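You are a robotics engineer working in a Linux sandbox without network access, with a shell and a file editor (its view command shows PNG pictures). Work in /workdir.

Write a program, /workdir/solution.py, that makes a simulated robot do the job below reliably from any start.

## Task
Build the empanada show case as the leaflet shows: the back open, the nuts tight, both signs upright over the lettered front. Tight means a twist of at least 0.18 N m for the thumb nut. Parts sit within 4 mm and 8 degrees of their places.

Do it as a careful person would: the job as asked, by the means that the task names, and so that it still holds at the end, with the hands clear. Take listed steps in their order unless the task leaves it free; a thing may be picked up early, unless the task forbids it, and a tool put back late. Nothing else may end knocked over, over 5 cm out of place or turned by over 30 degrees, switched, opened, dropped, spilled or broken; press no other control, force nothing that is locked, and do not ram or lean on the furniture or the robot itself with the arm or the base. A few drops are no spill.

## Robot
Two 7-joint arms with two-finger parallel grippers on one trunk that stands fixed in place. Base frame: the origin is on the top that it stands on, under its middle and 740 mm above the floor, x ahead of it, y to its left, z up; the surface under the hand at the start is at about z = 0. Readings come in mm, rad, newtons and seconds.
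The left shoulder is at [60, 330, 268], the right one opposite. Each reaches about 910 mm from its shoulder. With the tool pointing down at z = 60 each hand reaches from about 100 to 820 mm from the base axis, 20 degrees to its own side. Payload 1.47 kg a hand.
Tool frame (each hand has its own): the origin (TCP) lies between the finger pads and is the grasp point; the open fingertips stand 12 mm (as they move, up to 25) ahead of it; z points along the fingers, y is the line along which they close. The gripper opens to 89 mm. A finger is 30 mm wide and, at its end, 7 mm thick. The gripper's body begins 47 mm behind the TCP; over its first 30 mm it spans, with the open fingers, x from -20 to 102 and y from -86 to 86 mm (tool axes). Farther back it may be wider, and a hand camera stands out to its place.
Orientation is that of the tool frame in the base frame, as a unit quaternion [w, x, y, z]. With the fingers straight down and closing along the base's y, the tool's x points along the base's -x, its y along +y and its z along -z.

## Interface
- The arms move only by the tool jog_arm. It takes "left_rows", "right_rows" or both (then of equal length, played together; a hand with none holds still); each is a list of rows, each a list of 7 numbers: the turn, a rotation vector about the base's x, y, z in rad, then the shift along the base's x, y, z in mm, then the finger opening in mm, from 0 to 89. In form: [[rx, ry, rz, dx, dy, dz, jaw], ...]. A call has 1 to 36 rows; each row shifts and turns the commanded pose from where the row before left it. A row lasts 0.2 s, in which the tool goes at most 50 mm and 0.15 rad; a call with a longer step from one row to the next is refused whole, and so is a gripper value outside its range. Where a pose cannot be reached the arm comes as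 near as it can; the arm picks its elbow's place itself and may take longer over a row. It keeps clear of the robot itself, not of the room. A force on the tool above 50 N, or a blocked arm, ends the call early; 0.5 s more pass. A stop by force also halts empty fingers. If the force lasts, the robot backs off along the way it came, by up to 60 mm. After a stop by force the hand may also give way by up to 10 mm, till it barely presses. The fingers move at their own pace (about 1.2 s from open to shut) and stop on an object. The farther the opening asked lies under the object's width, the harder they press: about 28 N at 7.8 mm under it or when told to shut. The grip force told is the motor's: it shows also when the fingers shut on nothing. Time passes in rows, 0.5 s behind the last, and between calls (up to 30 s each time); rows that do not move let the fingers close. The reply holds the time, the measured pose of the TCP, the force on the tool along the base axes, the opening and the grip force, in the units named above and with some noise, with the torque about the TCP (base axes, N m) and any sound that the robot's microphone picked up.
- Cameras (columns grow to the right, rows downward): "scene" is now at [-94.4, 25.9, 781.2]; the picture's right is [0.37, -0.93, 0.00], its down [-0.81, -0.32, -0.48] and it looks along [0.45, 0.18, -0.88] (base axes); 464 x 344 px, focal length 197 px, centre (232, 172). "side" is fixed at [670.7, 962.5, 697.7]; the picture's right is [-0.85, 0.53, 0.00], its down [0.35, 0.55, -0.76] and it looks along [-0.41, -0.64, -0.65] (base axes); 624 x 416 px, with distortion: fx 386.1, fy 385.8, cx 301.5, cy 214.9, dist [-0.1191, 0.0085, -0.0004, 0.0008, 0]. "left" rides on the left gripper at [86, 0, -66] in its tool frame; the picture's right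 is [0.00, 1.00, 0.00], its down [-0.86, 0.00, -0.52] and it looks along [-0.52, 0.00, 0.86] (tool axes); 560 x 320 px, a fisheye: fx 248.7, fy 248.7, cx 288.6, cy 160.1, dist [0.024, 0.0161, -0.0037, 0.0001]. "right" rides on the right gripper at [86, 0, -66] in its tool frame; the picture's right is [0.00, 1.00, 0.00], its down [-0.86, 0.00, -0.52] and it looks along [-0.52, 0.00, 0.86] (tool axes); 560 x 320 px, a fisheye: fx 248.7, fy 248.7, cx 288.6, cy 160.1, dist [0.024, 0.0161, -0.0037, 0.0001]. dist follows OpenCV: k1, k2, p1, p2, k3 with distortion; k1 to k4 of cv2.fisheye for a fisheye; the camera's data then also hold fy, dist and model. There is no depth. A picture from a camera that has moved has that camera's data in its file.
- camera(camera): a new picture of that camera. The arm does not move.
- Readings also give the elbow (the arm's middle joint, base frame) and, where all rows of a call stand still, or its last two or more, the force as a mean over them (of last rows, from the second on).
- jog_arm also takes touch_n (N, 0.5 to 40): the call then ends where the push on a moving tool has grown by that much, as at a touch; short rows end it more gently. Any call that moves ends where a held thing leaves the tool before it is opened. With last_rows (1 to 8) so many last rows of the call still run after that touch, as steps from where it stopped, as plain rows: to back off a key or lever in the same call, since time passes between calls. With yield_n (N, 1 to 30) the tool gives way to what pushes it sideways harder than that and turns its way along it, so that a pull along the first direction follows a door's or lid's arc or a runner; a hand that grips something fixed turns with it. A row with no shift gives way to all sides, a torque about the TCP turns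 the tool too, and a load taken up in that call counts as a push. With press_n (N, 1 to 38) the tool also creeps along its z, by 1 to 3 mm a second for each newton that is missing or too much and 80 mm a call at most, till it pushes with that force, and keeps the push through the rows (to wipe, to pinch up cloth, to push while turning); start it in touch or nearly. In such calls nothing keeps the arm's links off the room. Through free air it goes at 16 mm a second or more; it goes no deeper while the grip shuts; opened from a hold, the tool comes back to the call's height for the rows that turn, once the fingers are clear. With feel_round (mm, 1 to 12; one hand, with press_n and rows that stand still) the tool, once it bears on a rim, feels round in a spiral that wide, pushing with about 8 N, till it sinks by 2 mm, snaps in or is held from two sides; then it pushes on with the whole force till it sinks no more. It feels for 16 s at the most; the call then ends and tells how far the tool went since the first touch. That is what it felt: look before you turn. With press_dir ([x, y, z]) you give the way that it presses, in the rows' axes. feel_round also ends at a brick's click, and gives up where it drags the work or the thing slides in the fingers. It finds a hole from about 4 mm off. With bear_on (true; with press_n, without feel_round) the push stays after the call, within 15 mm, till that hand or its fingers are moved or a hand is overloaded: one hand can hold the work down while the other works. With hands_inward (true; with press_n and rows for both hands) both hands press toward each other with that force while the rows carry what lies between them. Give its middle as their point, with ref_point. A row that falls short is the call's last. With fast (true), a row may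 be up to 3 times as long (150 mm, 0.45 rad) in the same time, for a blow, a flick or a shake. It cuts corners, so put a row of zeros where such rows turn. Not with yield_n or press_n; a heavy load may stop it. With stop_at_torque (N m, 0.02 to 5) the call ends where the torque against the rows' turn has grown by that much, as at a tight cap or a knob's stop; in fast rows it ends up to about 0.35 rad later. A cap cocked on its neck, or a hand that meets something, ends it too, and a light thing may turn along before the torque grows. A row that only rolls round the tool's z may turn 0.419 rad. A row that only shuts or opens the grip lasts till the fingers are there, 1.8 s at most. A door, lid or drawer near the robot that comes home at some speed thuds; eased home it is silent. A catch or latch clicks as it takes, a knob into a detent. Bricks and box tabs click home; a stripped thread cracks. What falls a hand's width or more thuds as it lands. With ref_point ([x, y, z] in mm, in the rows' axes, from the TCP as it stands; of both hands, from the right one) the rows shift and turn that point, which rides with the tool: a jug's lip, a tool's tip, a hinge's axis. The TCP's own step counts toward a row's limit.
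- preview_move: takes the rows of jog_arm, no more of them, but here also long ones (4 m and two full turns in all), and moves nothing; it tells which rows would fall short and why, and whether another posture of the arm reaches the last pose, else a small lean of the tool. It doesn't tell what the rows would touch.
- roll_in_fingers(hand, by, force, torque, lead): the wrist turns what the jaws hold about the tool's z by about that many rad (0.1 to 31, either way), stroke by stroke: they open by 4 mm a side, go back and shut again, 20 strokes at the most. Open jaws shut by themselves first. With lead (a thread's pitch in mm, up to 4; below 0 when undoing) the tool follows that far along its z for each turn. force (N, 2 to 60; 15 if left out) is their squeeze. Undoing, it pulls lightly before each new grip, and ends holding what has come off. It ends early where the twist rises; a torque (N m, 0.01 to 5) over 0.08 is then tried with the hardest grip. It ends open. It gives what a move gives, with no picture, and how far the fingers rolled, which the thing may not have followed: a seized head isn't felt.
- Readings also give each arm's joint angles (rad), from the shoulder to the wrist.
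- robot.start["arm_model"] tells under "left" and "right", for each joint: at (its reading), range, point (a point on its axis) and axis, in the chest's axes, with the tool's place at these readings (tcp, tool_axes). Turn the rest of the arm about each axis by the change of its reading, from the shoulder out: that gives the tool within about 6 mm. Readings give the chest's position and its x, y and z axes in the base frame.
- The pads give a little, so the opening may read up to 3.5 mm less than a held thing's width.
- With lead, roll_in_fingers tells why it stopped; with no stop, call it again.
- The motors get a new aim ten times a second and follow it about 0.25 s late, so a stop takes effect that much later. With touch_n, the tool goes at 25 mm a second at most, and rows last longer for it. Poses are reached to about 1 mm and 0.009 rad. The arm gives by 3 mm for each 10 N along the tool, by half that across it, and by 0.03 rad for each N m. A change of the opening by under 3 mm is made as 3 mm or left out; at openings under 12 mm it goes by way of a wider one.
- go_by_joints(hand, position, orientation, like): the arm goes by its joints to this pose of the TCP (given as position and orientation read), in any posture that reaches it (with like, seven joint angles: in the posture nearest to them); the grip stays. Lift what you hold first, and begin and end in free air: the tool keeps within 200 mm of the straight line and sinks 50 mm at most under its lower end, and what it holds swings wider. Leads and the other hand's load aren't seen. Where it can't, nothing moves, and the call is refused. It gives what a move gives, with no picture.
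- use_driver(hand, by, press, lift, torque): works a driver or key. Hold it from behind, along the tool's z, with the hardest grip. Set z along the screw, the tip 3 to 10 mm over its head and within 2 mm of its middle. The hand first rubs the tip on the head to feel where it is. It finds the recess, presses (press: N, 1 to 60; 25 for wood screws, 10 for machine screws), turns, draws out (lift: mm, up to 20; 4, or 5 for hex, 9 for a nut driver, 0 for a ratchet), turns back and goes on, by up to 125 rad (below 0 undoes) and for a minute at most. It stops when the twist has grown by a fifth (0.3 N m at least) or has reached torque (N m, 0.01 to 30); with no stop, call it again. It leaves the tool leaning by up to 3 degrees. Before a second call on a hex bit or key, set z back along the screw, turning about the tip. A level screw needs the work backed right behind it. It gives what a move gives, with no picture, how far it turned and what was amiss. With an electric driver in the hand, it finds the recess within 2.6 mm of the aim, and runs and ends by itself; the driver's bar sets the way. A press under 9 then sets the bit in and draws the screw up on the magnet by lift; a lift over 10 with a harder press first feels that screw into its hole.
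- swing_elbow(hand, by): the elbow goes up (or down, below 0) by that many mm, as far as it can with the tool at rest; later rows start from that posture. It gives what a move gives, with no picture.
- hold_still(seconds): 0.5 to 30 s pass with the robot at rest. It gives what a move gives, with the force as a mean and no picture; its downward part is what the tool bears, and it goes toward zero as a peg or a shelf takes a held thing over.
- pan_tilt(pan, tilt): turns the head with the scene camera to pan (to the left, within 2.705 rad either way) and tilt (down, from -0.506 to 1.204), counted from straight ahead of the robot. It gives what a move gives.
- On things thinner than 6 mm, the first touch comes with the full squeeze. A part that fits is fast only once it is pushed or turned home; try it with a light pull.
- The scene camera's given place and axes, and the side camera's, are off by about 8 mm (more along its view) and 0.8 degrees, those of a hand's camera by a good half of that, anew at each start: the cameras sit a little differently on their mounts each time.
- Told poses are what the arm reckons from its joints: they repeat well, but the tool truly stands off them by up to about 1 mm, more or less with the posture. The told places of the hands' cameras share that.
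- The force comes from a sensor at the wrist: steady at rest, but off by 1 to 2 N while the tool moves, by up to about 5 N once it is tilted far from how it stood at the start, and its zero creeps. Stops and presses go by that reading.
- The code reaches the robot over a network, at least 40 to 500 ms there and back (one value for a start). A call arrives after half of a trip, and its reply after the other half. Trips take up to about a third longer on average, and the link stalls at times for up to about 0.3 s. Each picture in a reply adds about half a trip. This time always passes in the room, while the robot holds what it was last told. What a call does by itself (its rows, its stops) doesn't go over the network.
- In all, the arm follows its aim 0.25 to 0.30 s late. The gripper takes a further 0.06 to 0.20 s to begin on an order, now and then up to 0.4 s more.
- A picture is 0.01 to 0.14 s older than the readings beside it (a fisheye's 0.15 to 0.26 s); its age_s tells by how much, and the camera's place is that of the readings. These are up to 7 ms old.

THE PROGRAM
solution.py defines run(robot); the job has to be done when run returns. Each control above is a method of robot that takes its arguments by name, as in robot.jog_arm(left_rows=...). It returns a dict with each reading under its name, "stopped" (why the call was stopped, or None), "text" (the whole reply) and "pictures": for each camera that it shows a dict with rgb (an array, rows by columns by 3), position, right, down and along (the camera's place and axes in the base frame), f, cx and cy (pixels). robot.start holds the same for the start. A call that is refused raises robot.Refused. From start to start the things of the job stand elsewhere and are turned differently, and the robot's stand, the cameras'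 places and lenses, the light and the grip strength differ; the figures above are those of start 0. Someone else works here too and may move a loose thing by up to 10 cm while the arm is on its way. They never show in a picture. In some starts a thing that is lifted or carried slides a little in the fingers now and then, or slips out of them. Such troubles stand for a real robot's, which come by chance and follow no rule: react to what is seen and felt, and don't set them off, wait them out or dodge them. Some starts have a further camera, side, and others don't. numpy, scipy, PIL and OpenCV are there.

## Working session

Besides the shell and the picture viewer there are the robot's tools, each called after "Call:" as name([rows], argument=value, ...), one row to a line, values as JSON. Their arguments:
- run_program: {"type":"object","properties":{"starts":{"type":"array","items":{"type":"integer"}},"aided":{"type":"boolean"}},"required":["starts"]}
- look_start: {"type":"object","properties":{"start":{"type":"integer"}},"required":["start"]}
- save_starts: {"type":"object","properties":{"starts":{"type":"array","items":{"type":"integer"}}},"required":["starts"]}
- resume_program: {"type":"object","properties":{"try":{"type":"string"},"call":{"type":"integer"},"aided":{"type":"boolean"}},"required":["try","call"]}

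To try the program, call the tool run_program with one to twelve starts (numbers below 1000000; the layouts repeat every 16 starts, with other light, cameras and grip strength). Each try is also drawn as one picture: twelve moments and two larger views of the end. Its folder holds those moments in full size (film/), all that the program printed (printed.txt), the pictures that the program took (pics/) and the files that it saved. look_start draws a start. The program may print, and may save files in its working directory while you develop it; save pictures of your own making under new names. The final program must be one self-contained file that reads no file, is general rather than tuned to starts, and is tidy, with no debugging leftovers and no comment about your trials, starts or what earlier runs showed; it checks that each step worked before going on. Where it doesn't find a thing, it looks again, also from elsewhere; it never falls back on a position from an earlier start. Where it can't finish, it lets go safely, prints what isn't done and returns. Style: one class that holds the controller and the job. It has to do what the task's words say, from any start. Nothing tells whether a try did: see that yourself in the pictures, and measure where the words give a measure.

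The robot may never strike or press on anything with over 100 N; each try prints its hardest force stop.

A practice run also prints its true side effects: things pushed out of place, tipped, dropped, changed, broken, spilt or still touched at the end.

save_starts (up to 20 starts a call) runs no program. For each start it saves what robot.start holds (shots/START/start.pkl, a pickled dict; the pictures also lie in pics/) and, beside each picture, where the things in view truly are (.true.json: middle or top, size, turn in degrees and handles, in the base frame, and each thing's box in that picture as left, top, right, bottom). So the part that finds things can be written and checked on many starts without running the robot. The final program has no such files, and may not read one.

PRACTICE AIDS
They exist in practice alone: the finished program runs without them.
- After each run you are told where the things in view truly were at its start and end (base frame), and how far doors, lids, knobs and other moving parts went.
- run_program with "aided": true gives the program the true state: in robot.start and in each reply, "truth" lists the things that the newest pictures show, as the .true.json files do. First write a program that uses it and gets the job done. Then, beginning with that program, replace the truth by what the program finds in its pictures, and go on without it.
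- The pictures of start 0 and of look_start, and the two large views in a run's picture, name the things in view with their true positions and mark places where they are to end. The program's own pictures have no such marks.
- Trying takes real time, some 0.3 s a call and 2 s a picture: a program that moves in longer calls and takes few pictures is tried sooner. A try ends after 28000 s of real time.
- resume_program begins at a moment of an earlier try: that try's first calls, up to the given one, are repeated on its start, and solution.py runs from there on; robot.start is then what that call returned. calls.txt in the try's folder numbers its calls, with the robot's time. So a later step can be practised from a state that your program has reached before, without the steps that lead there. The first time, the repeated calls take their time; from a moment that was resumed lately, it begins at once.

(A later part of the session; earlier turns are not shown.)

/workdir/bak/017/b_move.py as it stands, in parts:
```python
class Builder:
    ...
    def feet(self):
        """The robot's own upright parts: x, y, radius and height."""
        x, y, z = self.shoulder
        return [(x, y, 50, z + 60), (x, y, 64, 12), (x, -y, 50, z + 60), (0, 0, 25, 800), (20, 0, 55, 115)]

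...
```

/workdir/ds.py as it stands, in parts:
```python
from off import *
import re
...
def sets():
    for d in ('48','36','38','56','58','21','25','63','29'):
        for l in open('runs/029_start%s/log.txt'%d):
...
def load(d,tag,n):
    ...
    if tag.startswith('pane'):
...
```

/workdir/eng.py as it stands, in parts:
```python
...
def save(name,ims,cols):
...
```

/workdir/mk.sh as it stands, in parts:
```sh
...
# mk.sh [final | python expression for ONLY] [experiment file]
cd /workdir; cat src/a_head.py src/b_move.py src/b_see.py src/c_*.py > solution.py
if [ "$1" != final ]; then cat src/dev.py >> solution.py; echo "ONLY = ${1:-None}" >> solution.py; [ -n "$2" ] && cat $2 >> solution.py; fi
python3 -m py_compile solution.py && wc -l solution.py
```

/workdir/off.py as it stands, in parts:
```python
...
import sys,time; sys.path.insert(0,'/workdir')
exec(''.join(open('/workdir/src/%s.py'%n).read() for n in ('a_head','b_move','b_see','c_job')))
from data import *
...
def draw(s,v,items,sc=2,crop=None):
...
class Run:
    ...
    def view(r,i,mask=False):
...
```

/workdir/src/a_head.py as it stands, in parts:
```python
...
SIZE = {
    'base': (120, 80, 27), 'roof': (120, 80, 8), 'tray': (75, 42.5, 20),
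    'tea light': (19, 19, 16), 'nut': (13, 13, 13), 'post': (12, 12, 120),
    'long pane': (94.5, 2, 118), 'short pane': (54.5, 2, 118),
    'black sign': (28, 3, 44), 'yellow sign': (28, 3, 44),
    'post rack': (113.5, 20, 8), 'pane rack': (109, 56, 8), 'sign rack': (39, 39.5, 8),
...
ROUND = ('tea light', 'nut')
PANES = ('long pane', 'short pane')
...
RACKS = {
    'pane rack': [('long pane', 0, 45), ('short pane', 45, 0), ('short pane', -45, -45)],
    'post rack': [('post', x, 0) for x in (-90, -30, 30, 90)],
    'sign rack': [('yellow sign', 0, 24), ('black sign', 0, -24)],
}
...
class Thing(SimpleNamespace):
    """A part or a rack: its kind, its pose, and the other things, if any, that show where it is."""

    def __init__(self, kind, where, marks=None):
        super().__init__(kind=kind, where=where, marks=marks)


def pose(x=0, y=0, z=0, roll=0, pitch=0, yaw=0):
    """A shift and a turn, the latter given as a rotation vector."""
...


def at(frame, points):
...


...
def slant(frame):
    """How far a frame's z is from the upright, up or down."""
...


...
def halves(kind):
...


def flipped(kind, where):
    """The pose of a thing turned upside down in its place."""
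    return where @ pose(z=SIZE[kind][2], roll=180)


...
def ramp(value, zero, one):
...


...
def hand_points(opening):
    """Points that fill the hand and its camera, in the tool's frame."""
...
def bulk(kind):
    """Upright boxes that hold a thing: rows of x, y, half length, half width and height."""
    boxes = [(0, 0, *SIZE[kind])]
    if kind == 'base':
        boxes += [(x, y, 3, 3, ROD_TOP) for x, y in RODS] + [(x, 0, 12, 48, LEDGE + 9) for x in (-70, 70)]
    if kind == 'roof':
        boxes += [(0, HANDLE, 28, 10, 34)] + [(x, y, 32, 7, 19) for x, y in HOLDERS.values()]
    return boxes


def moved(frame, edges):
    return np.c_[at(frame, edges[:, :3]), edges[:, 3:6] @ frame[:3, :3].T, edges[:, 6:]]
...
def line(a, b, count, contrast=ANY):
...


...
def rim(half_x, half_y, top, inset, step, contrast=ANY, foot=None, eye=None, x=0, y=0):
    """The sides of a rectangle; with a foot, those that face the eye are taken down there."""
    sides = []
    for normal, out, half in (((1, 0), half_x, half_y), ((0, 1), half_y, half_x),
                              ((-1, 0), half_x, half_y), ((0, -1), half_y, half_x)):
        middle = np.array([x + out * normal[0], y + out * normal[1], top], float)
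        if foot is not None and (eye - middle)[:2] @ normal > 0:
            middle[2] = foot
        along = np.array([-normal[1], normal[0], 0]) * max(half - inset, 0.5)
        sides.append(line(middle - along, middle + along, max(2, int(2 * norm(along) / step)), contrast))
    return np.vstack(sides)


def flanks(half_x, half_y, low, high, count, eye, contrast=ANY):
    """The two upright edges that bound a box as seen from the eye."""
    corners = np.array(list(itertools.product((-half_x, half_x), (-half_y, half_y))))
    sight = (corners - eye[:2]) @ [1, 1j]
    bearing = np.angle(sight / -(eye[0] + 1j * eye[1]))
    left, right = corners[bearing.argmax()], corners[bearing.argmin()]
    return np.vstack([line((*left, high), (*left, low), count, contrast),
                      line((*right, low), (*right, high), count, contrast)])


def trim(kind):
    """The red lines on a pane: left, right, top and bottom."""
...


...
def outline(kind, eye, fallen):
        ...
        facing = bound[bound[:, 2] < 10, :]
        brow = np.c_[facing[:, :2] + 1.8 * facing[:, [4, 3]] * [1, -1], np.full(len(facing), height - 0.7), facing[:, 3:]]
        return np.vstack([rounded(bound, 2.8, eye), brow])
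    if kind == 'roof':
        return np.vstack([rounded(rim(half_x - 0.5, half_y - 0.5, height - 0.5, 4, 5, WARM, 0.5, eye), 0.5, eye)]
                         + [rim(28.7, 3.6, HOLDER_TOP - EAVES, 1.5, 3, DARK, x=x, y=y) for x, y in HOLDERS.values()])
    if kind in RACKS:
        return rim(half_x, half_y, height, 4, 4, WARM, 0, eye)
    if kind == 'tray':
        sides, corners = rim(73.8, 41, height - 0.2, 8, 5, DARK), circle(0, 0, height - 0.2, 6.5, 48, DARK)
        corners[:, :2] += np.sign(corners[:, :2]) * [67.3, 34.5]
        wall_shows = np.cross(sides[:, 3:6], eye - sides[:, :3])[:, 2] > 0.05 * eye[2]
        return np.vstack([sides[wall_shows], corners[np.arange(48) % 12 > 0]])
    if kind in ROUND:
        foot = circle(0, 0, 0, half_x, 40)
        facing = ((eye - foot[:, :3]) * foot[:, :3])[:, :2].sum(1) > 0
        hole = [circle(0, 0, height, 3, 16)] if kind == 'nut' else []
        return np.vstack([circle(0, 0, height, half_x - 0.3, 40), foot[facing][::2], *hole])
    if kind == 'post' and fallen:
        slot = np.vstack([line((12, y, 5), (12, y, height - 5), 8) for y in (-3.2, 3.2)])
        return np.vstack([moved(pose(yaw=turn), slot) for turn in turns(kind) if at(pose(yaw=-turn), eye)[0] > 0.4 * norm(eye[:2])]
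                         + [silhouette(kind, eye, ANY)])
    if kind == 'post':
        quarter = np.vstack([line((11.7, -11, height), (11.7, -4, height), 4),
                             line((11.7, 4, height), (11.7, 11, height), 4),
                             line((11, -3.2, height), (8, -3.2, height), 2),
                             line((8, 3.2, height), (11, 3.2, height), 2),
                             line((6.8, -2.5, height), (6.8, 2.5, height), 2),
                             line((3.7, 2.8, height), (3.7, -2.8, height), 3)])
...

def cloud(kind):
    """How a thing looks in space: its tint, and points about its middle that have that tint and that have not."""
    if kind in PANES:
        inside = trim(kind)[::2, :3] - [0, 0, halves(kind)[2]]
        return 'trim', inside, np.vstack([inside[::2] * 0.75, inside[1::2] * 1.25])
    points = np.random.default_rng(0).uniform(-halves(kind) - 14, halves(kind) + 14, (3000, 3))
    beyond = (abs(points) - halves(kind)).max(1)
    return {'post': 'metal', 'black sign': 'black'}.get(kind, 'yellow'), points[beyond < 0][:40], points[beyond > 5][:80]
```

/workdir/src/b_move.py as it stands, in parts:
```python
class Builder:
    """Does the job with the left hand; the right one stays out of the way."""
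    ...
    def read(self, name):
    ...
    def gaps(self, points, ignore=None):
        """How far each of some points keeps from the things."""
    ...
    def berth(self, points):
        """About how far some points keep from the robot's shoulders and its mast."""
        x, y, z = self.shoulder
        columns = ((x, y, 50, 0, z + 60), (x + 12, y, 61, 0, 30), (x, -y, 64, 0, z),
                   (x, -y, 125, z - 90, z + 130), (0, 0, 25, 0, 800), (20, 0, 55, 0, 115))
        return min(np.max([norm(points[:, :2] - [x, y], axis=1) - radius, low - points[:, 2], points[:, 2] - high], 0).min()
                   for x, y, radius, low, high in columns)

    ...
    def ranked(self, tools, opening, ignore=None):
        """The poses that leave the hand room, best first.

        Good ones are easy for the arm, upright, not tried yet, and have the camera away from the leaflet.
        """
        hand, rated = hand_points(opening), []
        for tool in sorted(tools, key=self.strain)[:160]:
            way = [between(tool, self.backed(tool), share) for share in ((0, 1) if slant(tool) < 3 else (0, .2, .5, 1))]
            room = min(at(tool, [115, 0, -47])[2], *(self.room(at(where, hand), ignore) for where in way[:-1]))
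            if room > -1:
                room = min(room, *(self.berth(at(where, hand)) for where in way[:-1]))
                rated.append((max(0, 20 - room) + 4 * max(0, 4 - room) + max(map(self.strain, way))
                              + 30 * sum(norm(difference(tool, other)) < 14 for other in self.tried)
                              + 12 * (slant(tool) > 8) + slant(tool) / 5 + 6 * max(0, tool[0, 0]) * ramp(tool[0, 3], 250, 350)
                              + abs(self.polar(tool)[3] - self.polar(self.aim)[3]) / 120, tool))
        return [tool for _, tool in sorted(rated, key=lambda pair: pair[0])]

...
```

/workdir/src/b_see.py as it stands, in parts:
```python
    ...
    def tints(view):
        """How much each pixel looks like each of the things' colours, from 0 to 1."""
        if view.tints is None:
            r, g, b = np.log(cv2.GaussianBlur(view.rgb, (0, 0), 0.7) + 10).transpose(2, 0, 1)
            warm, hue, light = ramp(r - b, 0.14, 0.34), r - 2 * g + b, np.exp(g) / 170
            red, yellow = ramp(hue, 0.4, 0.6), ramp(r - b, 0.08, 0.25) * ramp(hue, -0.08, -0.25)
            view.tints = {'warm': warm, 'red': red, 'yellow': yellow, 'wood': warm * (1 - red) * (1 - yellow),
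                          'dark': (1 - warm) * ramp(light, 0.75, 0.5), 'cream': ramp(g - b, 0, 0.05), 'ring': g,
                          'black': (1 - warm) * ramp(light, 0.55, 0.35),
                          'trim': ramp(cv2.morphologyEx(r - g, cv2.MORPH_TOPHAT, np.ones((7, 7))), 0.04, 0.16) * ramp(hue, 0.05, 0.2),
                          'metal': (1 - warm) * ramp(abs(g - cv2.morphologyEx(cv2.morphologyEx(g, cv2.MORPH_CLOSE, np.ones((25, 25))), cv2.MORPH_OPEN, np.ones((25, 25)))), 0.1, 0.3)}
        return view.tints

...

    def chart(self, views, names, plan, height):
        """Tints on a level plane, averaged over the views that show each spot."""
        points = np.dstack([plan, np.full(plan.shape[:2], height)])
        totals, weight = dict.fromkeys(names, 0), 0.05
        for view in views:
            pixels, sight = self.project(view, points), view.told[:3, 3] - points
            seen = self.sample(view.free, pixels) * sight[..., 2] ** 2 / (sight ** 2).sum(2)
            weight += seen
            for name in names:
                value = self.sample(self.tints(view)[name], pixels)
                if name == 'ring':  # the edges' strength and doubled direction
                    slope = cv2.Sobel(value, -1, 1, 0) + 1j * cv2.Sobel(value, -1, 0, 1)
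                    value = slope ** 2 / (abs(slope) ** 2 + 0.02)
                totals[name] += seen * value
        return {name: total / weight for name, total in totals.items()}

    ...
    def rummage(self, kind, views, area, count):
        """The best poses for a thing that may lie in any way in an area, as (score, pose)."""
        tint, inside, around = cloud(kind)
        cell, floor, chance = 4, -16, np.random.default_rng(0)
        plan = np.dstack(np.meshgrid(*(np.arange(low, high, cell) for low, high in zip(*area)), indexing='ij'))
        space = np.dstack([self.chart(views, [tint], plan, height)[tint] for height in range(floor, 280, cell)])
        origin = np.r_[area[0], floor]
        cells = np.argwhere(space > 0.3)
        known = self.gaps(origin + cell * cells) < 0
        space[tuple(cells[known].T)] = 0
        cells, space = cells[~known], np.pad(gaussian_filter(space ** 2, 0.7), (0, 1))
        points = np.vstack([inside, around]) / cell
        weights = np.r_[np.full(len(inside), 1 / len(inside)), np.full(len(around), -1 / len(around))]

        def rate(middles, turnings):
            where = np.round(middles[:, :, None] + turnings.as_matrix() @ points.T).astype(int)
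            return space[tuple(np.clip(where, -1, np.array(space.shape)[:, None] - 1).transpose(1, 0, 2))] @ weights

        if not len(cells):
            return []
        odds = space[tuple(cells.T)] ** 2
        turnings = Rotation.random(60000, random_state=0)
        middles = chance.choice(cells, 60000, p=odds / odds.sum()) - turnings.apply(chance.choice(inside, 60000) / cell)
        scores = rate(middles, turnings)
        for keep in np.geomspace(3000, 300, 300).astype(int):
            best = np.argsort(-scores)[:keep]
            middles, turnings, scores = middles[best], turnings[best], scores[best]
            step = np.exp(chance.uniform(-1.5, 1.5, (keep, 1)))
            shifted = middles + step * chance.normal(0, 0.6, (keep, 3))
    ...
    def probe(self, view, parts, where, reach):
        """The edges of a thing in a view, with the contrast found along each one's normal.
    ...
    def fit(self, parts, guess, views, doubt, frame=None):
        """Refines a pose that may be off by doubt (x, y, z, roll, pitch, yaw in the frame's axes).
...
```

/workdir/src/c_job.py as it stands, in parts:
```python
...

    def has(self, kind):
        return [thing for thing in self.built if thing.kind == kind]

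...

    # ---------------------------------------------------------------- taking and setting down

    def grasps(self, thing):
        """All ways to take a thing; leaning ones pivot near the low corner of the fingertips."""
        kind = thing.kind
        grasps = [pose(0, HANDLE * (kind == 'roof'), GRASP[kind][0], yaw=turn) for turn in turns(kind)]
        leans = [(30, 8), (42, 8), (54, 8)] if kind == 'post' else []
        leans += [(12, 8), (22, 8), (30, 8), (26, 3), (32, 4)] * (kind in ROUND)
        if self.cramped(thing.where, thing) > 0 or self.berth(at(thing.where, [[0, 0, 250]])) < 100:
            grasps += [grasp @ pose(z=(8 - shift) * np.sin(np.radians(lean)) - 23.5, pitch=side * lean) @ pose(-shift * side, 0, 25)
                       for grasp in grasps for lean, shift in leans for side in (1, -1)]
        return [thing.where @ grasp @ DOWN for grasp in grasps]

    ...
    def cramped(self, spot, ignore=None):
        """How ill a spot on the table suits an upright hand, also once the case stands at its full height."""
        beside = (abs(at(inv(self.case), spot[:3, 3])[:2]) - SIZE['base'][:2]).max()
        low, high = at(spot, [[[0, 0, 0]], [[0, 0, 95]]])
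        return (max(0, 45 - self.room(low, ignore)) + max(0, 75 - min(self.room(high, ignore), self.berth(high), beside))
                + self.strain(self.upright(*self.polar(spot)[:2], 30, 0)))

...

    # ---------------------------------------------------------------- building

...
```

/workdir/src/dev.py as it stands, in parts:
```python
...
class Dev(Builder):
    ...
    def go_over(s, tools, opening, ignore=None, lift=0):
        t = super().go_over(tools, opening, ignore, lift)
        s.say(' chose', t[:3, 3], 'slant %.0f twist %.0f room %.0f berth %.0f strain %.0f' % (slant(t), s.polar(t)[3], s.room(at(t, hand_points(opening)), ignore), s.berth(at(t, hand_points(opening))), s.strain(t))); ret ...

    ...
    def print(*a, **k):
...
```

```bash
cd /workdir && python3 - <<'E'
s=open('src/c_job.py').read()
a=s.index('    # ---------------------------------------------------------------- taking and setting down')
b=s.index('    # ---------------------------------------------------------------- building')
open('src/c_find.py','w').write(s[:a].rstrip('\n')+'\n')
open('src/c_hand.py','w').write('\n'+s[a:b].rstrip('\n')+'\n')
open('src/c_job.py','w').write('\n'+s[b:])
s=open('off.py').read()
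s=s.replace("'b_see','c_job'","'b_see','c_find','c_hand','c_job'")
open('off.py','w').write(s)

# ---------------- head
s=open('src/a_head.py').read()
s=s.replace('''    """A part or a rack: its kind, its pose, and the other things, if any, that show where it is."""

    def __init__(self, kind, where, marks=None):
        super().__init__(kind=kind, where=where, marks=marks)
''','''    """A part or a rack: its kind, its pose, its slot if it stands in a rack, and whether it has fallen."""

    def __init__(self, kind, where, slot=None, fallen=False):
        super().__init__(kind=kind, where=where, slot=slot, fallen=fallen)
''')
s=s.replace('''    return boxes


def moved''','''    if kind == 'tray':
        boxes = [(0, 0, 75, 42.5, 2)] + [box for k in (1, -1) for box in ((71 * k, 0, 4, 42.5, 20), (0, 38.5 * k, 75, 4, 20))]
    for part, x, y in RACKS.get(kind, []):
        boxes += [(x, y, 3, 3, 26) if part == 'post' else (x, y, SIZE[part][0] + 7, 9, 26 if part in PANES else 20)]
    return boxes


def corners(kind):
    """The corners of a thing, about its middle."""
    return halves(kind) * list(itertools.product((-1, 1), repeat=3))


def moved''')
a=s.index('def cloud(kind)')
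s=s[:a]+'''def cloud(kind):
    """How a thing looks in space: its tint, and points about its middle that have that tint and that have not."""
    if kind in PANES:
        inside = trim(kind)[::2, :3] - [0, 0, halves(kind)[2]]
        return 'trim', inside, np.vstack([inside[::2] * 0.75, inside[1::2] * 1.25])
    half = halves(kind)
    spread = (half + 14) * (half > half.min() if kind != 'post' else 1)  # a flat thing counts as its middle plane
    points = np.random.default_rng(0).uniform(-spread, spread, (3000, 3))
    beyond = norm(points, axis=1) - half[0] if kind in ROUND else np.where(spread, abs(points) - half, -99).max(1)
    tint = {'post': 'metal', 'black sign': 'black', 'tea light': 'wax', 'tray': 'dark', 'roof': 'wood'}.get(kind, 'yellow')
    return tint, points[(-12 < beyond) & (beyond < -2)][:50], points[(3 < beyond) & (beyond < 12)][:70]
'''
s=s.replace("sides, corners = rim(73.8","sides, bends = rim(73.8").replace("corners[:, :2] += np.sign(corners[:, :2])","bends[:, :2] += np.sign(bends[:, :2])").replace("corners[np.arange(48) % 12 > 0]","bends[np.arange(48) % 12 > 0]")
s=s.replace("""    corners = np.array(list(itertools.product((-half_x, half_x), (-half_y, half_y))))
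    sight = (corners - eye[:2]) @ [1, 1j]""","""    feet = np.array(list(itertools.product((-half_x, half_x), (-half_y, half_y))))
    sight = (feet - eye[:2]) @ [1, 1j]""").replace("left, right = corners[bearing.argmax()], corners[bearing.argmin()]","left, right = feet[bearing.argmax()], feet[bearing.argmin()]")
s=s.replace('''def flipped(kind, where):''','''def middle(kind, where):
    return where @ pose(z=halves(kind)[2])


def flipped(kind, where):''')
s=s.replace('''        middle = np.array([x + out * normal[0], y + out * normal[1], top], float)
        if foot is not None and (eye - middle)[:2] @ normal > 0:
            middle[2] = foot''','''        centre = np.array([x + out * normal[0], y + out * normal[1], top], float)
        if foot is not None and (eye - centre)[:2] @ normal > 0:
            centre[2] = foot''').replace("line(middle - along, middle + along,","line(centre - along, centre + along,")
open('src/a_head.py','w').write(s)

# ---------------- see
s=open('src/b_see.py').read()
a=s.index("            view.tints = {"); b=s.index("        return view.tints")
s=s[:a]+'''            ground = cv2.medianBlur(np.uint8(np.clip(128 * light, 0, 255)), 61) / np.float32(128)
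            streak = cv2.morphologyEx(r - g, cv2.MORPH_TOPHAT, np.ones((7, 7)))
            view.tints = {'warm': warm, 'red': red, 'yellow': yellow, 'wood': warm * (1 - red) * (1 - yellow), 'ring': g,
                          'dark': (1 - warm) * ramp(light, 0.75, 0.5), 'black': (1 - warm) * ramp(light, 0.55, 0.35),
                          'cream': ramp(g - b, 0, 0.05), 'wax': (1 - warm) * ramp(g - b, 0, 0.05) * ramp(light, 0.6, 0.9),
                          'trim': ramp(streak, 0.04, 0.16) * ramp(hue, 0.05, 0.2),
                          'metal': (1 - warm) * cv2.GaussianBlur(ramp(abs(light / ground - 1), 0.08, 0.25), (0, 0), 1)}
'''+s[b:]
s=s.replace("def chart(self, views, names, plan, height):","def chart(self, views, names, plan, height, weight=0.05):").replace("""        totals, weight = dict.fromkeys(names, 0), 0.05
""","""        totals = dict.fromkeys(names, 0)
""")
s=s.replace("""cell, floor, chance = 4, -16, np.random.default_rng(0)""","""cell, floor, chance = 3, -15, np.random.default_rng(0)""")
s=s.replace("plan, height)[tint] for height","plan, height, 1.0)[tint] for height")
s=s.replace("""        cells = np.argwhere(space > 0.3)
        known = self.gaps(origin + cell * cells) < 0
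""","""        cells = np.argwhere(space > 0.2)
        if not len(cells):
            return []
        known = np.minimum(self.gaps(origin + cell * cells), self.berth(origin + cell * cells)) < 0
""").replace("""        if not len(cells):
            return []
        odds""","""        odds""")
s=s.replace("""            where = np.round(middles[:, :, None] + turnings.as_matrix() @ points.T).astype(int)
            return space[tuple(np.clip(where, -1, np.array(space.shape)[:, None] - 1).transpose(1, 0, 2))] @ weights
""","""            axes = turnings.as_matrix()
            index = np.clip(np.round(middles[:, :, None] + axes @ points.T), -1, np.array(space.shape)[:, None] - 1)
            foot = floor + cell * middles[:, 2] - abs(axes[:, 2]) @ halves(kind)
            return space[tuple(index.astype(int).transpose(1, 0, 2))] @ weights + np.minimum(foot + 2, 0) / 100
""")
s=s.replace("cells, space = cells[~known], np.pad(gaussian_filter(space ** 2, 0.7), (0, 1))","space = np.pad(gaussian_filter(space ** 2, 0.8), (0, 1))").replace("odds = space[tuple(cells.T)] ** 2","odds = space[tuple(cells.T)] ** 2 + 1e-9")
open('src/b_see.py','w').write(s)

# ---------------- move
s=open('src/b_move.py').read()
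s=s.replace('''        """About how far some points keep from the robot's shoulders and its mast."""''','''        """About how far each of some points keeps from the robot's shoulders and its mast."""''')
s=s.replace('''        return min(np.max([norm(points[:, :2] - [x, y], axis=1) - radius, low - points[:, 2], points[:, 2] - high], 0).min()
                   for x, y, radius, low, high in columns)''','''        return np.min([np.max([norm(points[:, :2] - [x, y], axis=1) - radius, low - points[:, 2], points[:, 2] - high], 0)
                       for x, y, radius, low, high in columns], 0)''')
s=s.replace("self.berth(at(where, hand)) for","self.berth(at(where, hand)).min() for")
open('src/b_move.py','w').write(s)
s=open('src/c_hand.py').read()
s=s.replace("self.berth(at(thing.where, [[0, 0, 250]])) <","self.berth(at(thing.where, [[0, 0, 250]]))[0] <").replace("self.berth(high), beside","self.berth(high)[0], beside")
open('src/c_hand.py','w').write(s)
s=open('src/dev.py').read()
s=s.replace("s.berth(at(t, hand_points(opening)))","s.berth(at(t, hand_points(opening))).min()")
open('src/dev.py','w').write(s)

s=open('src/c_find.py').read()
s=s.replace('''    def has(self, kind):''','''    def fit_fallen(self, kind, rough, views):
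        """The exact pose of a thing that may lie in any way, and the share of its edges that bear it out."""
        if kind in ROUND:
            rough = pose(*middle(kind, rough)[:3, 3]) @ pose(z=-halves(kind)[2])
        elif rough[2, 2] < 0:
            rough = flipped(kind, rough)
        twists, twist = {'post': ((0, 22, 45, 67), 11), 'roof': ((0, 180), 4)}.get(kind, ((0,), 4 * (kind not in ROUND)))
        fits = [self.fit(kind, rough @ pose(yaw=turn), views, (5, 5, 5, 4, 4, twist), middle(kind, rough)) for turn in twists]
        where = max(fits, key=lambda fit: fit[1])[0]
        return self.fit(kind, where, views, (3, 3, 3, 3, 3, twist), middle(kind, where))

    def has(self, kind):''')
open('src/c_find.py','w').write(s)
E
cat > t2.py <<'E'
from ds import *
stock=pickle.load(open('stock.pkl','rb'))
kinds=sys.argv[1].split(','); ims=[]
for d,tag,n in sets():
    if tag not in sys.argv[2].split(','): continue
    r,s,views,truth=load(d,tag,n)
    s.loose=[Thing(k,w) for k,w in stock[d,tag]]
    s.loose=[t for t in s.loose if t.kind in RACKS or t.kind=='nut' or any(norm(u.c[:2]-t.where[:2,3])<6 for u in truth if u.kind==t.kind)]
    for kind in kinds:
        T=[u for u in truth if u.kind==kind and not any(t.kind==kind and norm(u.c[:2]-t.where[:2,3])<6 for t in s.loose)]
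        for u in T:
            t0=time.time(); c0=u.c[:2]+[30,-40]; F=s.rummage(kind,views,(c0-170,c0+170),5); t1=time.time()
            print(d[9:],tag,kind,u.c.astype(int),'tilt',u.tilt,'%.0fs'%(t1-t0),end=': '); best=None
            for sc,w0 in F:
                w,q=s.fit_fallen(kind,w0,views); e0,e=(min(norm(x.c-middle(kind,y)[:3,3]) for x in T) for y in (w0,w))
                print('%.2f/%.2f'%(sc,q),('[%.0f>%.0f s%.0f]'%(e0,e,slant(w)) if e<25 else '-'),end='; ')
                ee=norm(u.c-middle(kind,w)[:3,3])
                if best is None or (ee<25,q)>best[0]: best=((ee<25,q),w)
            print('%.0fs'%(time.time()-t1),flush=True)
            if best:
                w=best[1]; v=max(views,key=lambda v:len(s.probe(v,kind,w,2).points)-norm(v.told[:3,3]-w[:3,3])/100)
                im=draw(s,v,[(kind,w)],3,300); cv2.putText(im,'%s %s %.2f'%(d[9:],kind,best[0][1]),(4,14),0,.5,(0,255,255),1); ims.append(im)
save('v/%s.png'%sys.argv[3],ims,6)
E
(python3 t2.py 'short pane,long pane' pane,panes a > o0 2>&1; python3 t2.py 'black sign,yellow sign' small c >> o0 2>&1 ) & python3 t2.py 'post' posts b > o1 2>&1; python3 t2.py 'nut,tea light' small d >> o1 2>&1; wait; cat o0 o1
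```

```text
21 pane short pane [253 347  15] tilt 90 11s: 0.35/0.90 [1>1 s89]; 0.20/0.84 [17>1 s89]; 0.20/0.45 [16>18 s89]; 0.18/0.47 [17>19 s89]; 0.17/0.45 [17>16 s80]; 7s
21 panes short pane [414 120  86] tilt 10 15s: 0.08/0.34 -; 0.08/0.31 -; 0.08/0.30 -; 0.08/0.20 -; 0.08/0.22 -; 5s
21 panes short pane [253 347  15] tilt 90 8s: 0.35/0.89 [2>1 s90]; 0.20/0.82 [17>1 s89]; 0.19/0.46 [17>18 s89]; 0.18/0.48 [17>18 s89]; 0.16/0.46 [15>15 s80]; 4s
21 panes long pane [206 542  28] tilt 90 7s: 0.24/0.84 [2>1 s88]; 0.14/0.56 [34>24 s88]; 0.14/0.54 [20>19 s69]; 0.14/0.84 [17>1 s88]; 0.13/0.54 -; 8s
25 pane short pane [211 487  67] tilt 0 12s: 0.03/0.07 -; 0.03/0.08 -; 0.03/0.06 -; 0.03/0.07 -; 0.03/0.06 -; 12s
25 pane short pane [524 557  21] tilt 101 7s: 0.24/0.70 [2>1 s80]; 0.14/0.50 [15>6 s74]; 0.13/0.39 -; 0.13/0.39 [15>13 s87]; 0.13/0.41 [15>13 s88]; 8s
25 panes short pane [457 -33  13] tilt 80 13s: 0.16/0.70 [2>3 s78]; 0.09/0.42 -; 0.08/0.39 [17>18 s86]; 0.08/0.32 -; 0.08/0.33 -; 19s
25 panes short pane [524 557  21] tilt 101 10s: 0.22/0.70 [1>1 s80]; 0.13/0.39 [14>13 s85]; 0.13/0.54 [15>5 s75]; 0.13/0.41 -; 0.12/0.41 [14>13 s87]; 4s
25 panes long pane [340 244 188] tilt 15 8s: 0.06/0.22 -; 0.05/0.14 -; 0.05/0.17 -; 0.05/0.13 -; 0.05/0.11 -; 6s
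63 pane short pane [410 320  86] tilt 0 8s: 0.05/0.49 [5>4 s6]; 0.05/0.15 [29>23 s78]; 0.05/0.24 -; 0.05/0.24 -; 0.05/0.23 -; 9s
63 panes short pane [351 106  82] tilt 90 8s: 0.12/0.38 -; 0.12/0.41 -; 0.11/0.32 -; 0.11/0.24 -; 0.11/0.26 -; 9s
63 panes short pane [410 320  86] tilt 0 8s: 0.07/0.17 -; 0.06/0.20 -; 0.06/0.24 -; 0.05/0.12 -; 0.05/0.28 [24>22 s90]; 10s
63 panes long pane [328 367  56] tilt 21 9s: 0.05/0.16 -; 0.05/0.25 -; 0.05/0.25 -; 0.05/0.29 [21>24 s21]; 0.04/0.23 -; 9s
29 pane short pane [360 361  47] tilt 40 9s: 0.18/0.65 [2>1 s39]; 0.11/0.39 [17>15 s88]; 0.11/0.41 [15>15 s86]; 0.10/0.29 [25>19 s39]; 0.10/0.37 -; 16s
29 panes short pane [355 110  86] tilt 0 7s: 0.11/0.39 -; 0.11/0.29 -; 0.10/0.30 -; 0.10/0.23 -; 0.10/0.28 -; 5s
29 panes short pane [368 355  47] tilt 40 9s: 0.24/0.64 -; 0.19/0.57 -; 0.17/0.46 -; 0.17/0.44 -; 0.17/0.60 [1>2 s39]; 6s
29 panes long pane [379 432  43] tilt 67 11s: 0.28/0.78 [3>1 s65]; 0.14/0.38 [17>16 s80]; 0.13/0.45 -; 0.13/0.38 -; 0.13/0.38 [22>19 s62]; 7s
48 small black sign [280 141   3] tilt 90 14s: 0.46/0.78 [4>0 s87]; 0s
48 small yellow sign [325  30   3] tilt 90 10s: 0.62/0.86 [3>2 s82]; 0s
36 small black sign [264 208   3] tilt 90 14s: 0.49/0.91 [3>1 s86]; 0s
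36 small yellow sign [236 117  22] tilt 0 10s: 0.46/0.99 [5>2 s3]; 0s
38 small black sign [326 182  49] tilt 172 14s: 0.26/0.75 [6>3 s8]; 0.22/0.55 [21>11 s8]; 1s
38 small yellow sign [294 -25   3] tilt 90 10s: 0.62/0.97 [2>3 s90]; 0s
56 small black sign [271 108   3] tilt 90 18s: 0.39/0.92 [2>2 s88]; 0s
58 small black sign [357 434  10] tilt 107 12s: 0.21/0.82 [3>3 s74]; 0s
58 small yellow sign [260  51  22] tilt 0 11s: 0.45/0.99 [4>1 s2]; 0s
48 posts post [130 -34  69] tilt 4 14s: 0.26/0.31 -; 0.24/0.30 -; 0.22/0.34 -; 0.22/0.26 -; 0.21/0.27 -; 6s
48 posts post [139 -75  73] tilt 22 15s: 0.27/0.34 -; 0.24/0.26 -; 0.24/0.33 -; 0.24/0.19 -; 5s
36 posts post [309 301  87] tilt 0 10s: 0.28/0.42 -; 0.27/0.35 -; 0.26/0.26 -; 0.25/0.36 -; 0.25/0.30 -; 13s
36 posts post [415 -15  20] tilt 98 18s: 0.27/0.87 [9>2 s89]; 0.25/0.69 [25>17 s77]; 0.25/0.43 -; 0.25/0.37 -; 0.24/0.33 -; 14s
36 posts post [346 101  87] tilt 0 15s: 0.29/0.39 -; 0.29/0.40 -; 0.27/0.26 -; 0.27/0.35 -; 0.27/0.32 -; 30s
36 posts post [ 352 -216   12] tilt 90 11s: 0.24/0.83 [12>4 s90]; 0.23/0.69 [22>14 s81]; 0.22/0.24 -; 0.22/0.31 -; 0.21/0.36 -; 12s
38 posts post [299 316  94] tilt 1 14s: 0.33/0.37 -; 0.31/0.33 -; 0.27/0.39 -; 0.27/0.34 -; 0.27/0.29 -; 16s
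38 posts post [326  76  60] tilt 0 11s: 0.29/0.36 -; 0.27/0.37 -; 0.27/0.48 -; 0.26/0.26 -; 0.26/0.39 -; 16s
38 posts post [385 -22  12] tilt 90 12s: 0.29/0.34 -; 0.28/0.49 -; 0.26/0.33 -; 0.26/0.40 -; 0.26/0.34 -; 15s
38 posts post [384  72  29] tilt 75 13s: 0.30/0.34 -; 0.27/0.49 -; 0.27/0.31 -; 0.26/0.39 -; 0.26/0.35 -; 13s
56 posts post [357 308  94] tilt 1 12s: 0.45/0.79 [6>1 s76]; 3s
56 posts post [413 179  56] tilt 76 13s: 0.46/0.78 [6>1 s76]; 2s
56 posts post [470  99  94] tilt 0 19s: 0.46/0.78 [6>1 s76]; 7s
56 posts post [347 104  94] tilt 0 20s: 0.45/0.78 [6>1 s76]; 0.41/0.68 [16>11 s76]; 9s
58 posts post [279 -85  12] tilt 90 15s: 0.30/0.36 -; 0.29/0.72 [20>19 s90]; 0.28/0.73 [19>17 s89]; 0.28/0.69 [8>8 s89]; 0.27/0.32 -; 12s
48 small nut [329 188  34] tilt 0 15s: 0.45/0.42 -; 0.44/0.84 [5>1 s3]; 0.44/0.49 -; 0.43/0.40 -; 1s
48 small tea light [401 223  35] tilt 0 13s: 0.26/0.86 [7>1 s1]; 0s
48 small tea light [398 167  35] tilt 0 10s: 0.26/0.86 [10>1 s1]; 0s
36 small nut [467 123 167] tilt 0 12s: 0.51/0.81 [4>1 s1]; 0s
38 small nut [433 137  34] tilt 180 11s: 0.54/0.83 -; 0.53/0.48 -; 0s
38 small tea light [425 254  35] tilt 0 11s: 0.23/0.94 [10>2 s1]; 0s
58 small nut [432  59 167] tilt 0 9s: 0.47/0.81 -; 0.46/0.86 [4>1 s1]; 0s
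58 small tea light [371 215  39] tilt 12 9s: 0.17/0.92 [8>1 s12]; 0s
58 small tea light [385 143  35] tilt 0 14s: 0.17/0.92 [6>1 s12]; 0s
```

```bash
cd /workdir && cat > t.py <<'E'
from ds import *
ims=[]
for d,tag,n in (('029_start38','posts',40),('029_start56','posts',39),('029_start36','posts',42)):
    r,s,views,truth=load(d,tag,n)
    for v in (views[3],views[6]):
        ims+=[v.rgb[::-1,::-1][:,90:470]*1.2,np.dstack([s.tints(v)['metal']*v.free]*3)[::-1,::-1][:,90:470]*255]
save('v/e.png',ims,4)
E
python3 t.py; python3 -c "
import cv2,numpy as np
a=[cv2.imread('/workdir/v/%s.png'%k) for k in 'c']
cv2.imwrite('/workdir/v/f.png',np.vstack(a))"
```

```text
(no output)
```

View /workdir/v/e.png

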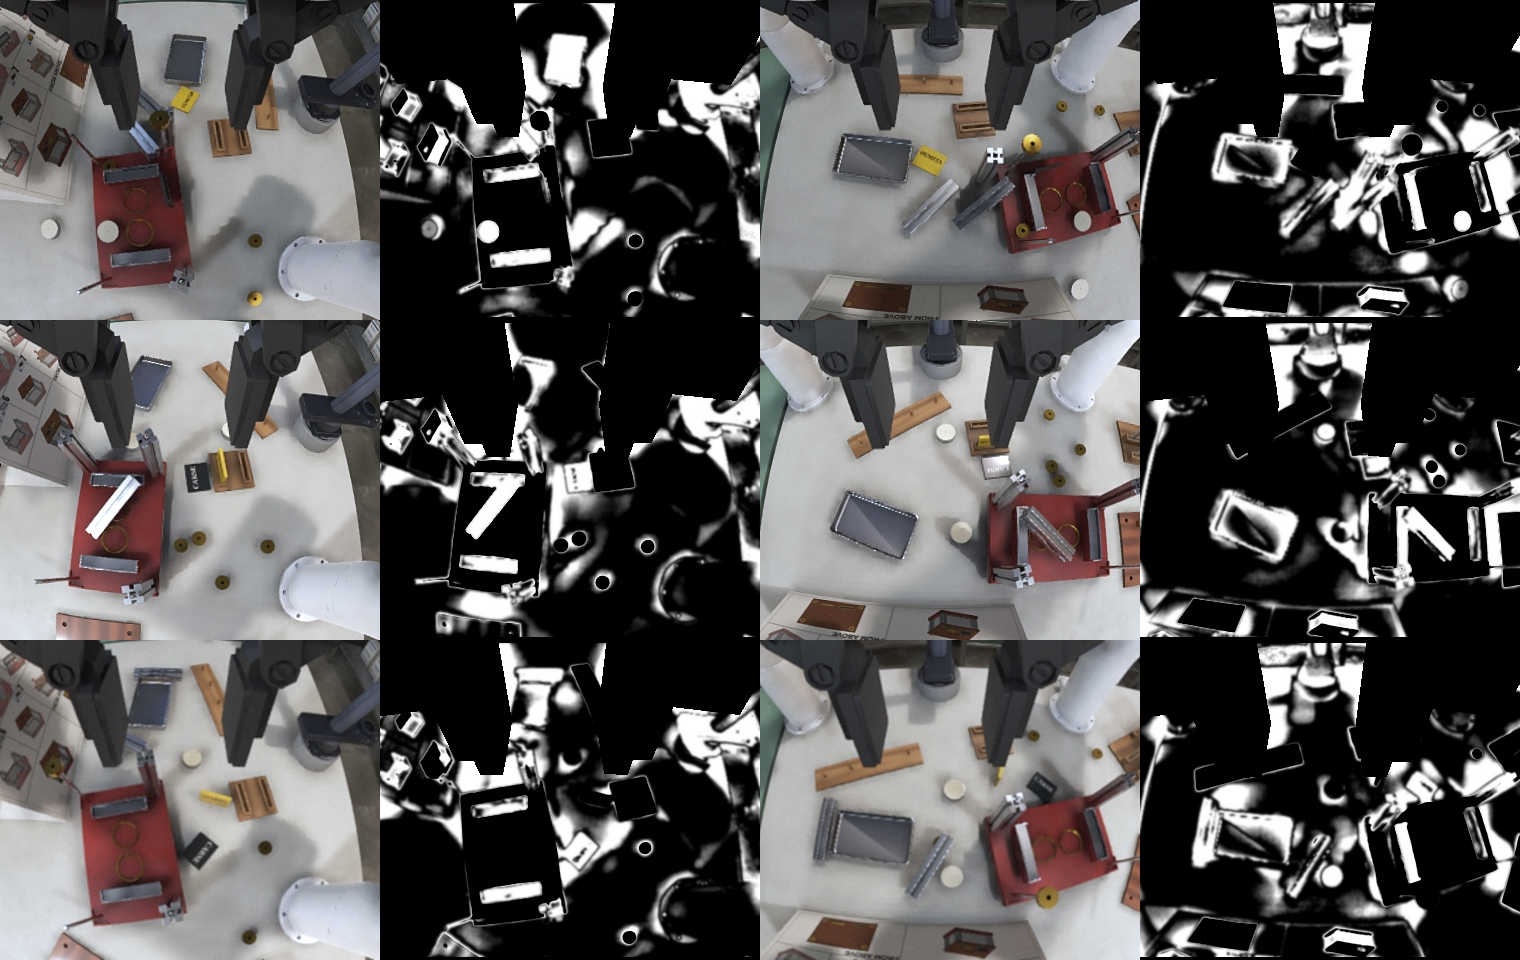

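View /workdir/v/f.png

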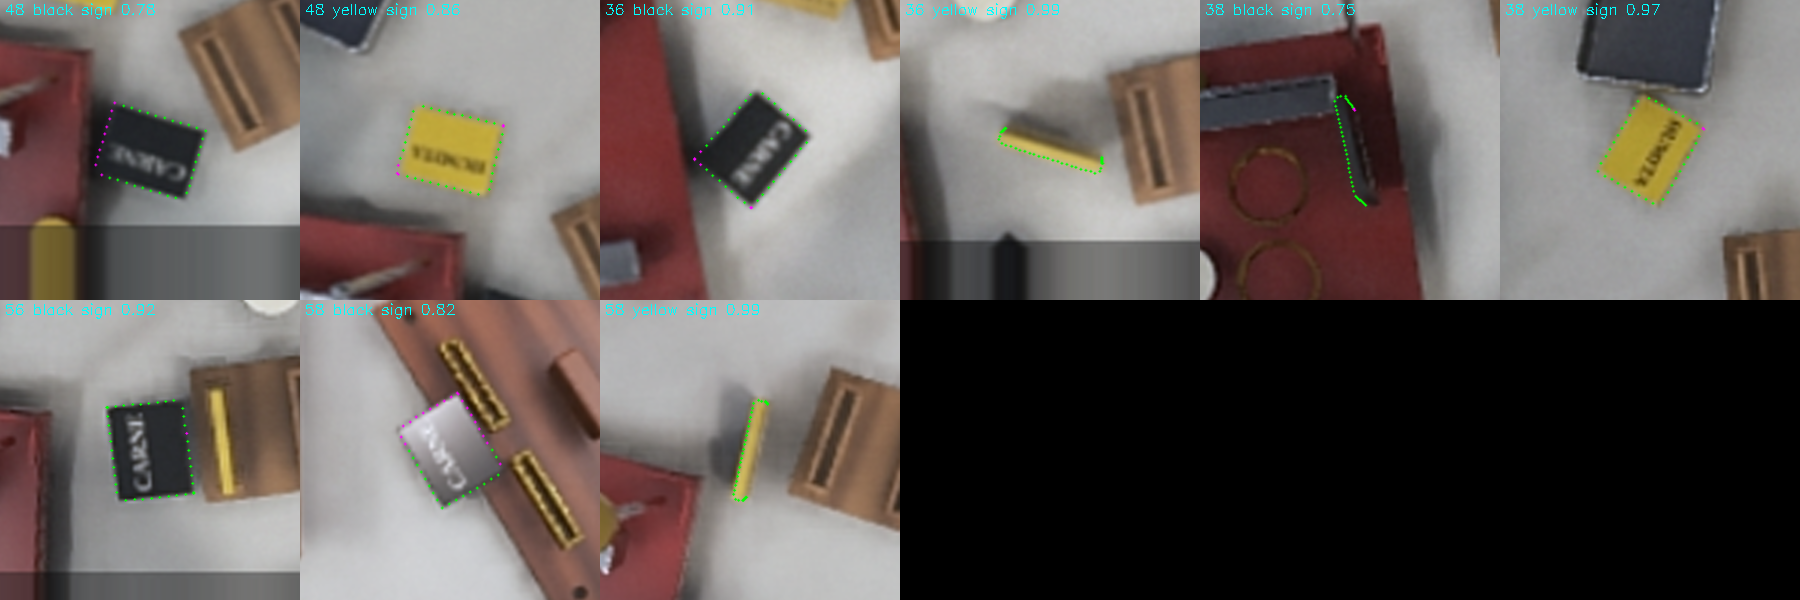

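```bash
cd /workdir && cat > t.py <<'E'
from ds import *
def metal(v,c,k):
    r,g,b=np.log(cv2.GaussianBlur(v.rgb,(0,0),0.7)+10).transpose(2,0,1)
    t=Builder.tints(v)
    e=ramp(np.hypot(cv2.Sobel(g,-1,1,0),cv2.Sobel(g,-1,0,1)),0.12,0.3)*v.free
    e=cv2.morphologyEx(e,cv2.MORPH_CLOSE,cv2.getStructuringElement(cv2.MORPH_ELLIPSE,(c,c)))*ramp(r-b,0.5,0.3)
    return cv2.morphologyEx(e,cv2.MORPH_OPEN,cv2.getStructuringElement(cv2.MORPH_ELLIPSE,(k,k)))
ims=[]
for d,tag,n in (('029_start38','posts',40),('029_start56','posts',39),('029_start36','posts',42)):
    r,s,views,truth=load(d,tag,n)
    for v in (views[3],views[6]):
        ims+=[v.rgb[::-1,::-1][:,90:470]*1.2,np.dstack([metal(v,5,7)*v.free]*3)[::-1,::-1][:,90:470]*255]
save('v/e.png',ims,4)
E
python3 t.py
```

```text
(no output)
```

View /workdir/v/e.png

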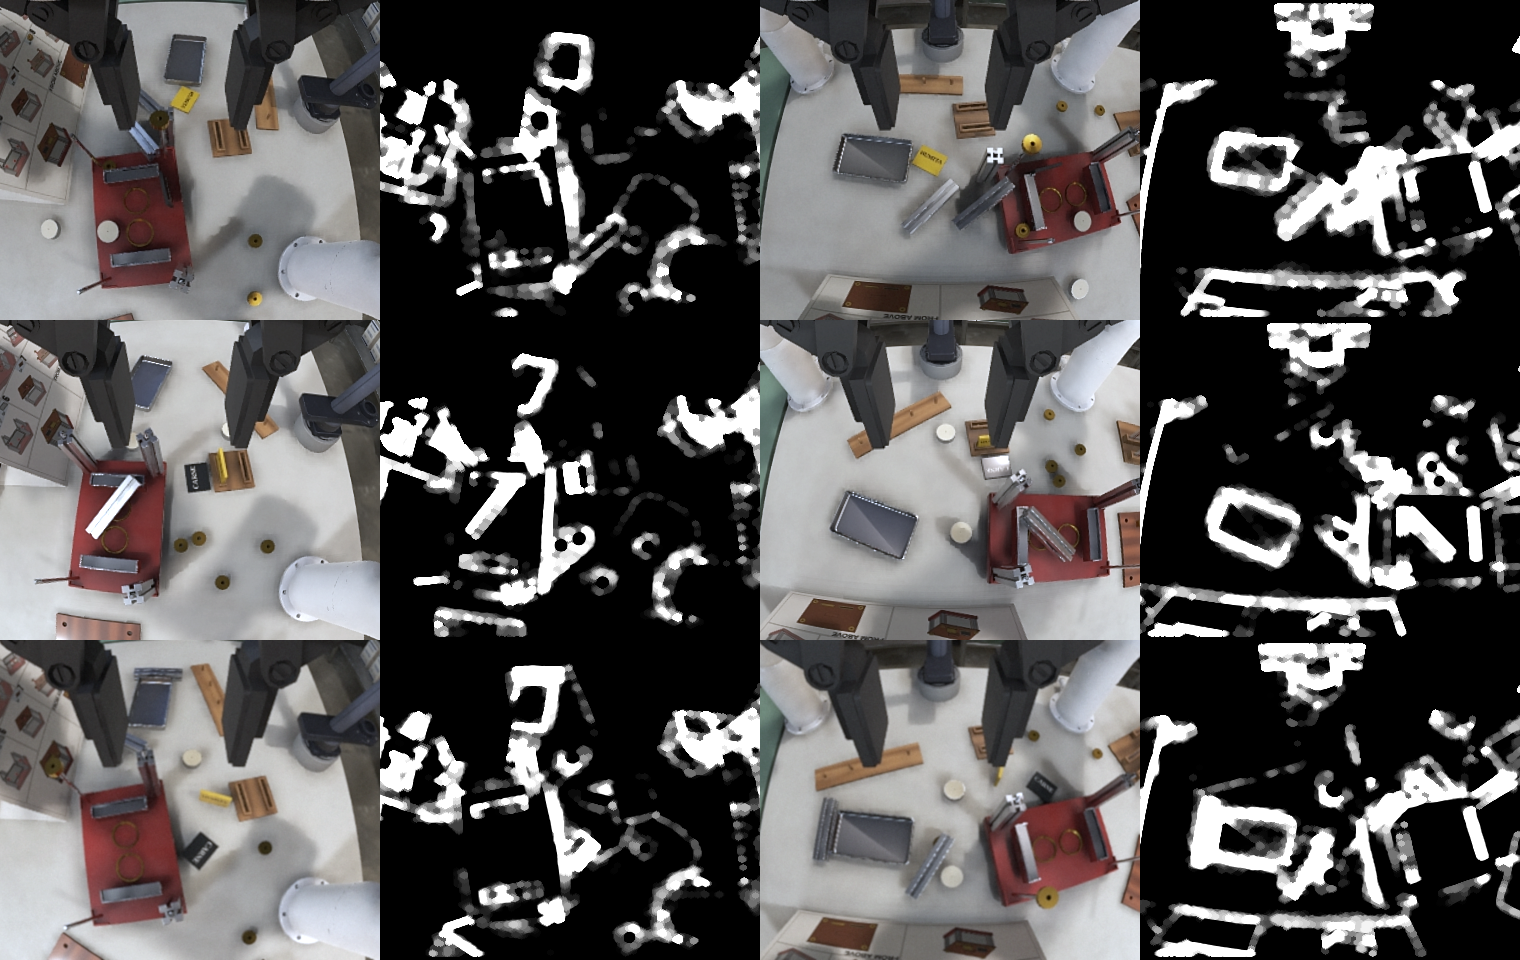

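```bash
cd /workdir && cat > t.py <<'E'
from ds import *
def metal(v):
    r,g,b=np.log(cv2.GaussianBlur(v.rgb,(0,0),0.7)+10).transpose(2,0,1)
    t=Builder.tints(v)
    e=cv2.Canny(np.uint8(np.clip(70*g-150,0,255)),12,20,L2gradient=True)/255*v.free
    return ramp(cv2.GaussianBlur(e,(0,0),2.5),0.17,0.27)*ramp(r-b,0.5,0.3)
ims=[]
for d,tag,n in (('029_start38','posts',40),('029_start56','posts',39),('029_start36','posts',42)):
    r,s,views,truth=load(d,tag,n)
    for v in (views[3],views[6]):
        ims+=[v.rgb[::-1,::-1][:,90:470]*1.2,np.dstack([metal(v)*v.free]*3)[::-1,::-1][:,90:470]*255]
save('v/e.png',ims,4)
E
python3 t.py
```

```text
(no output)
```

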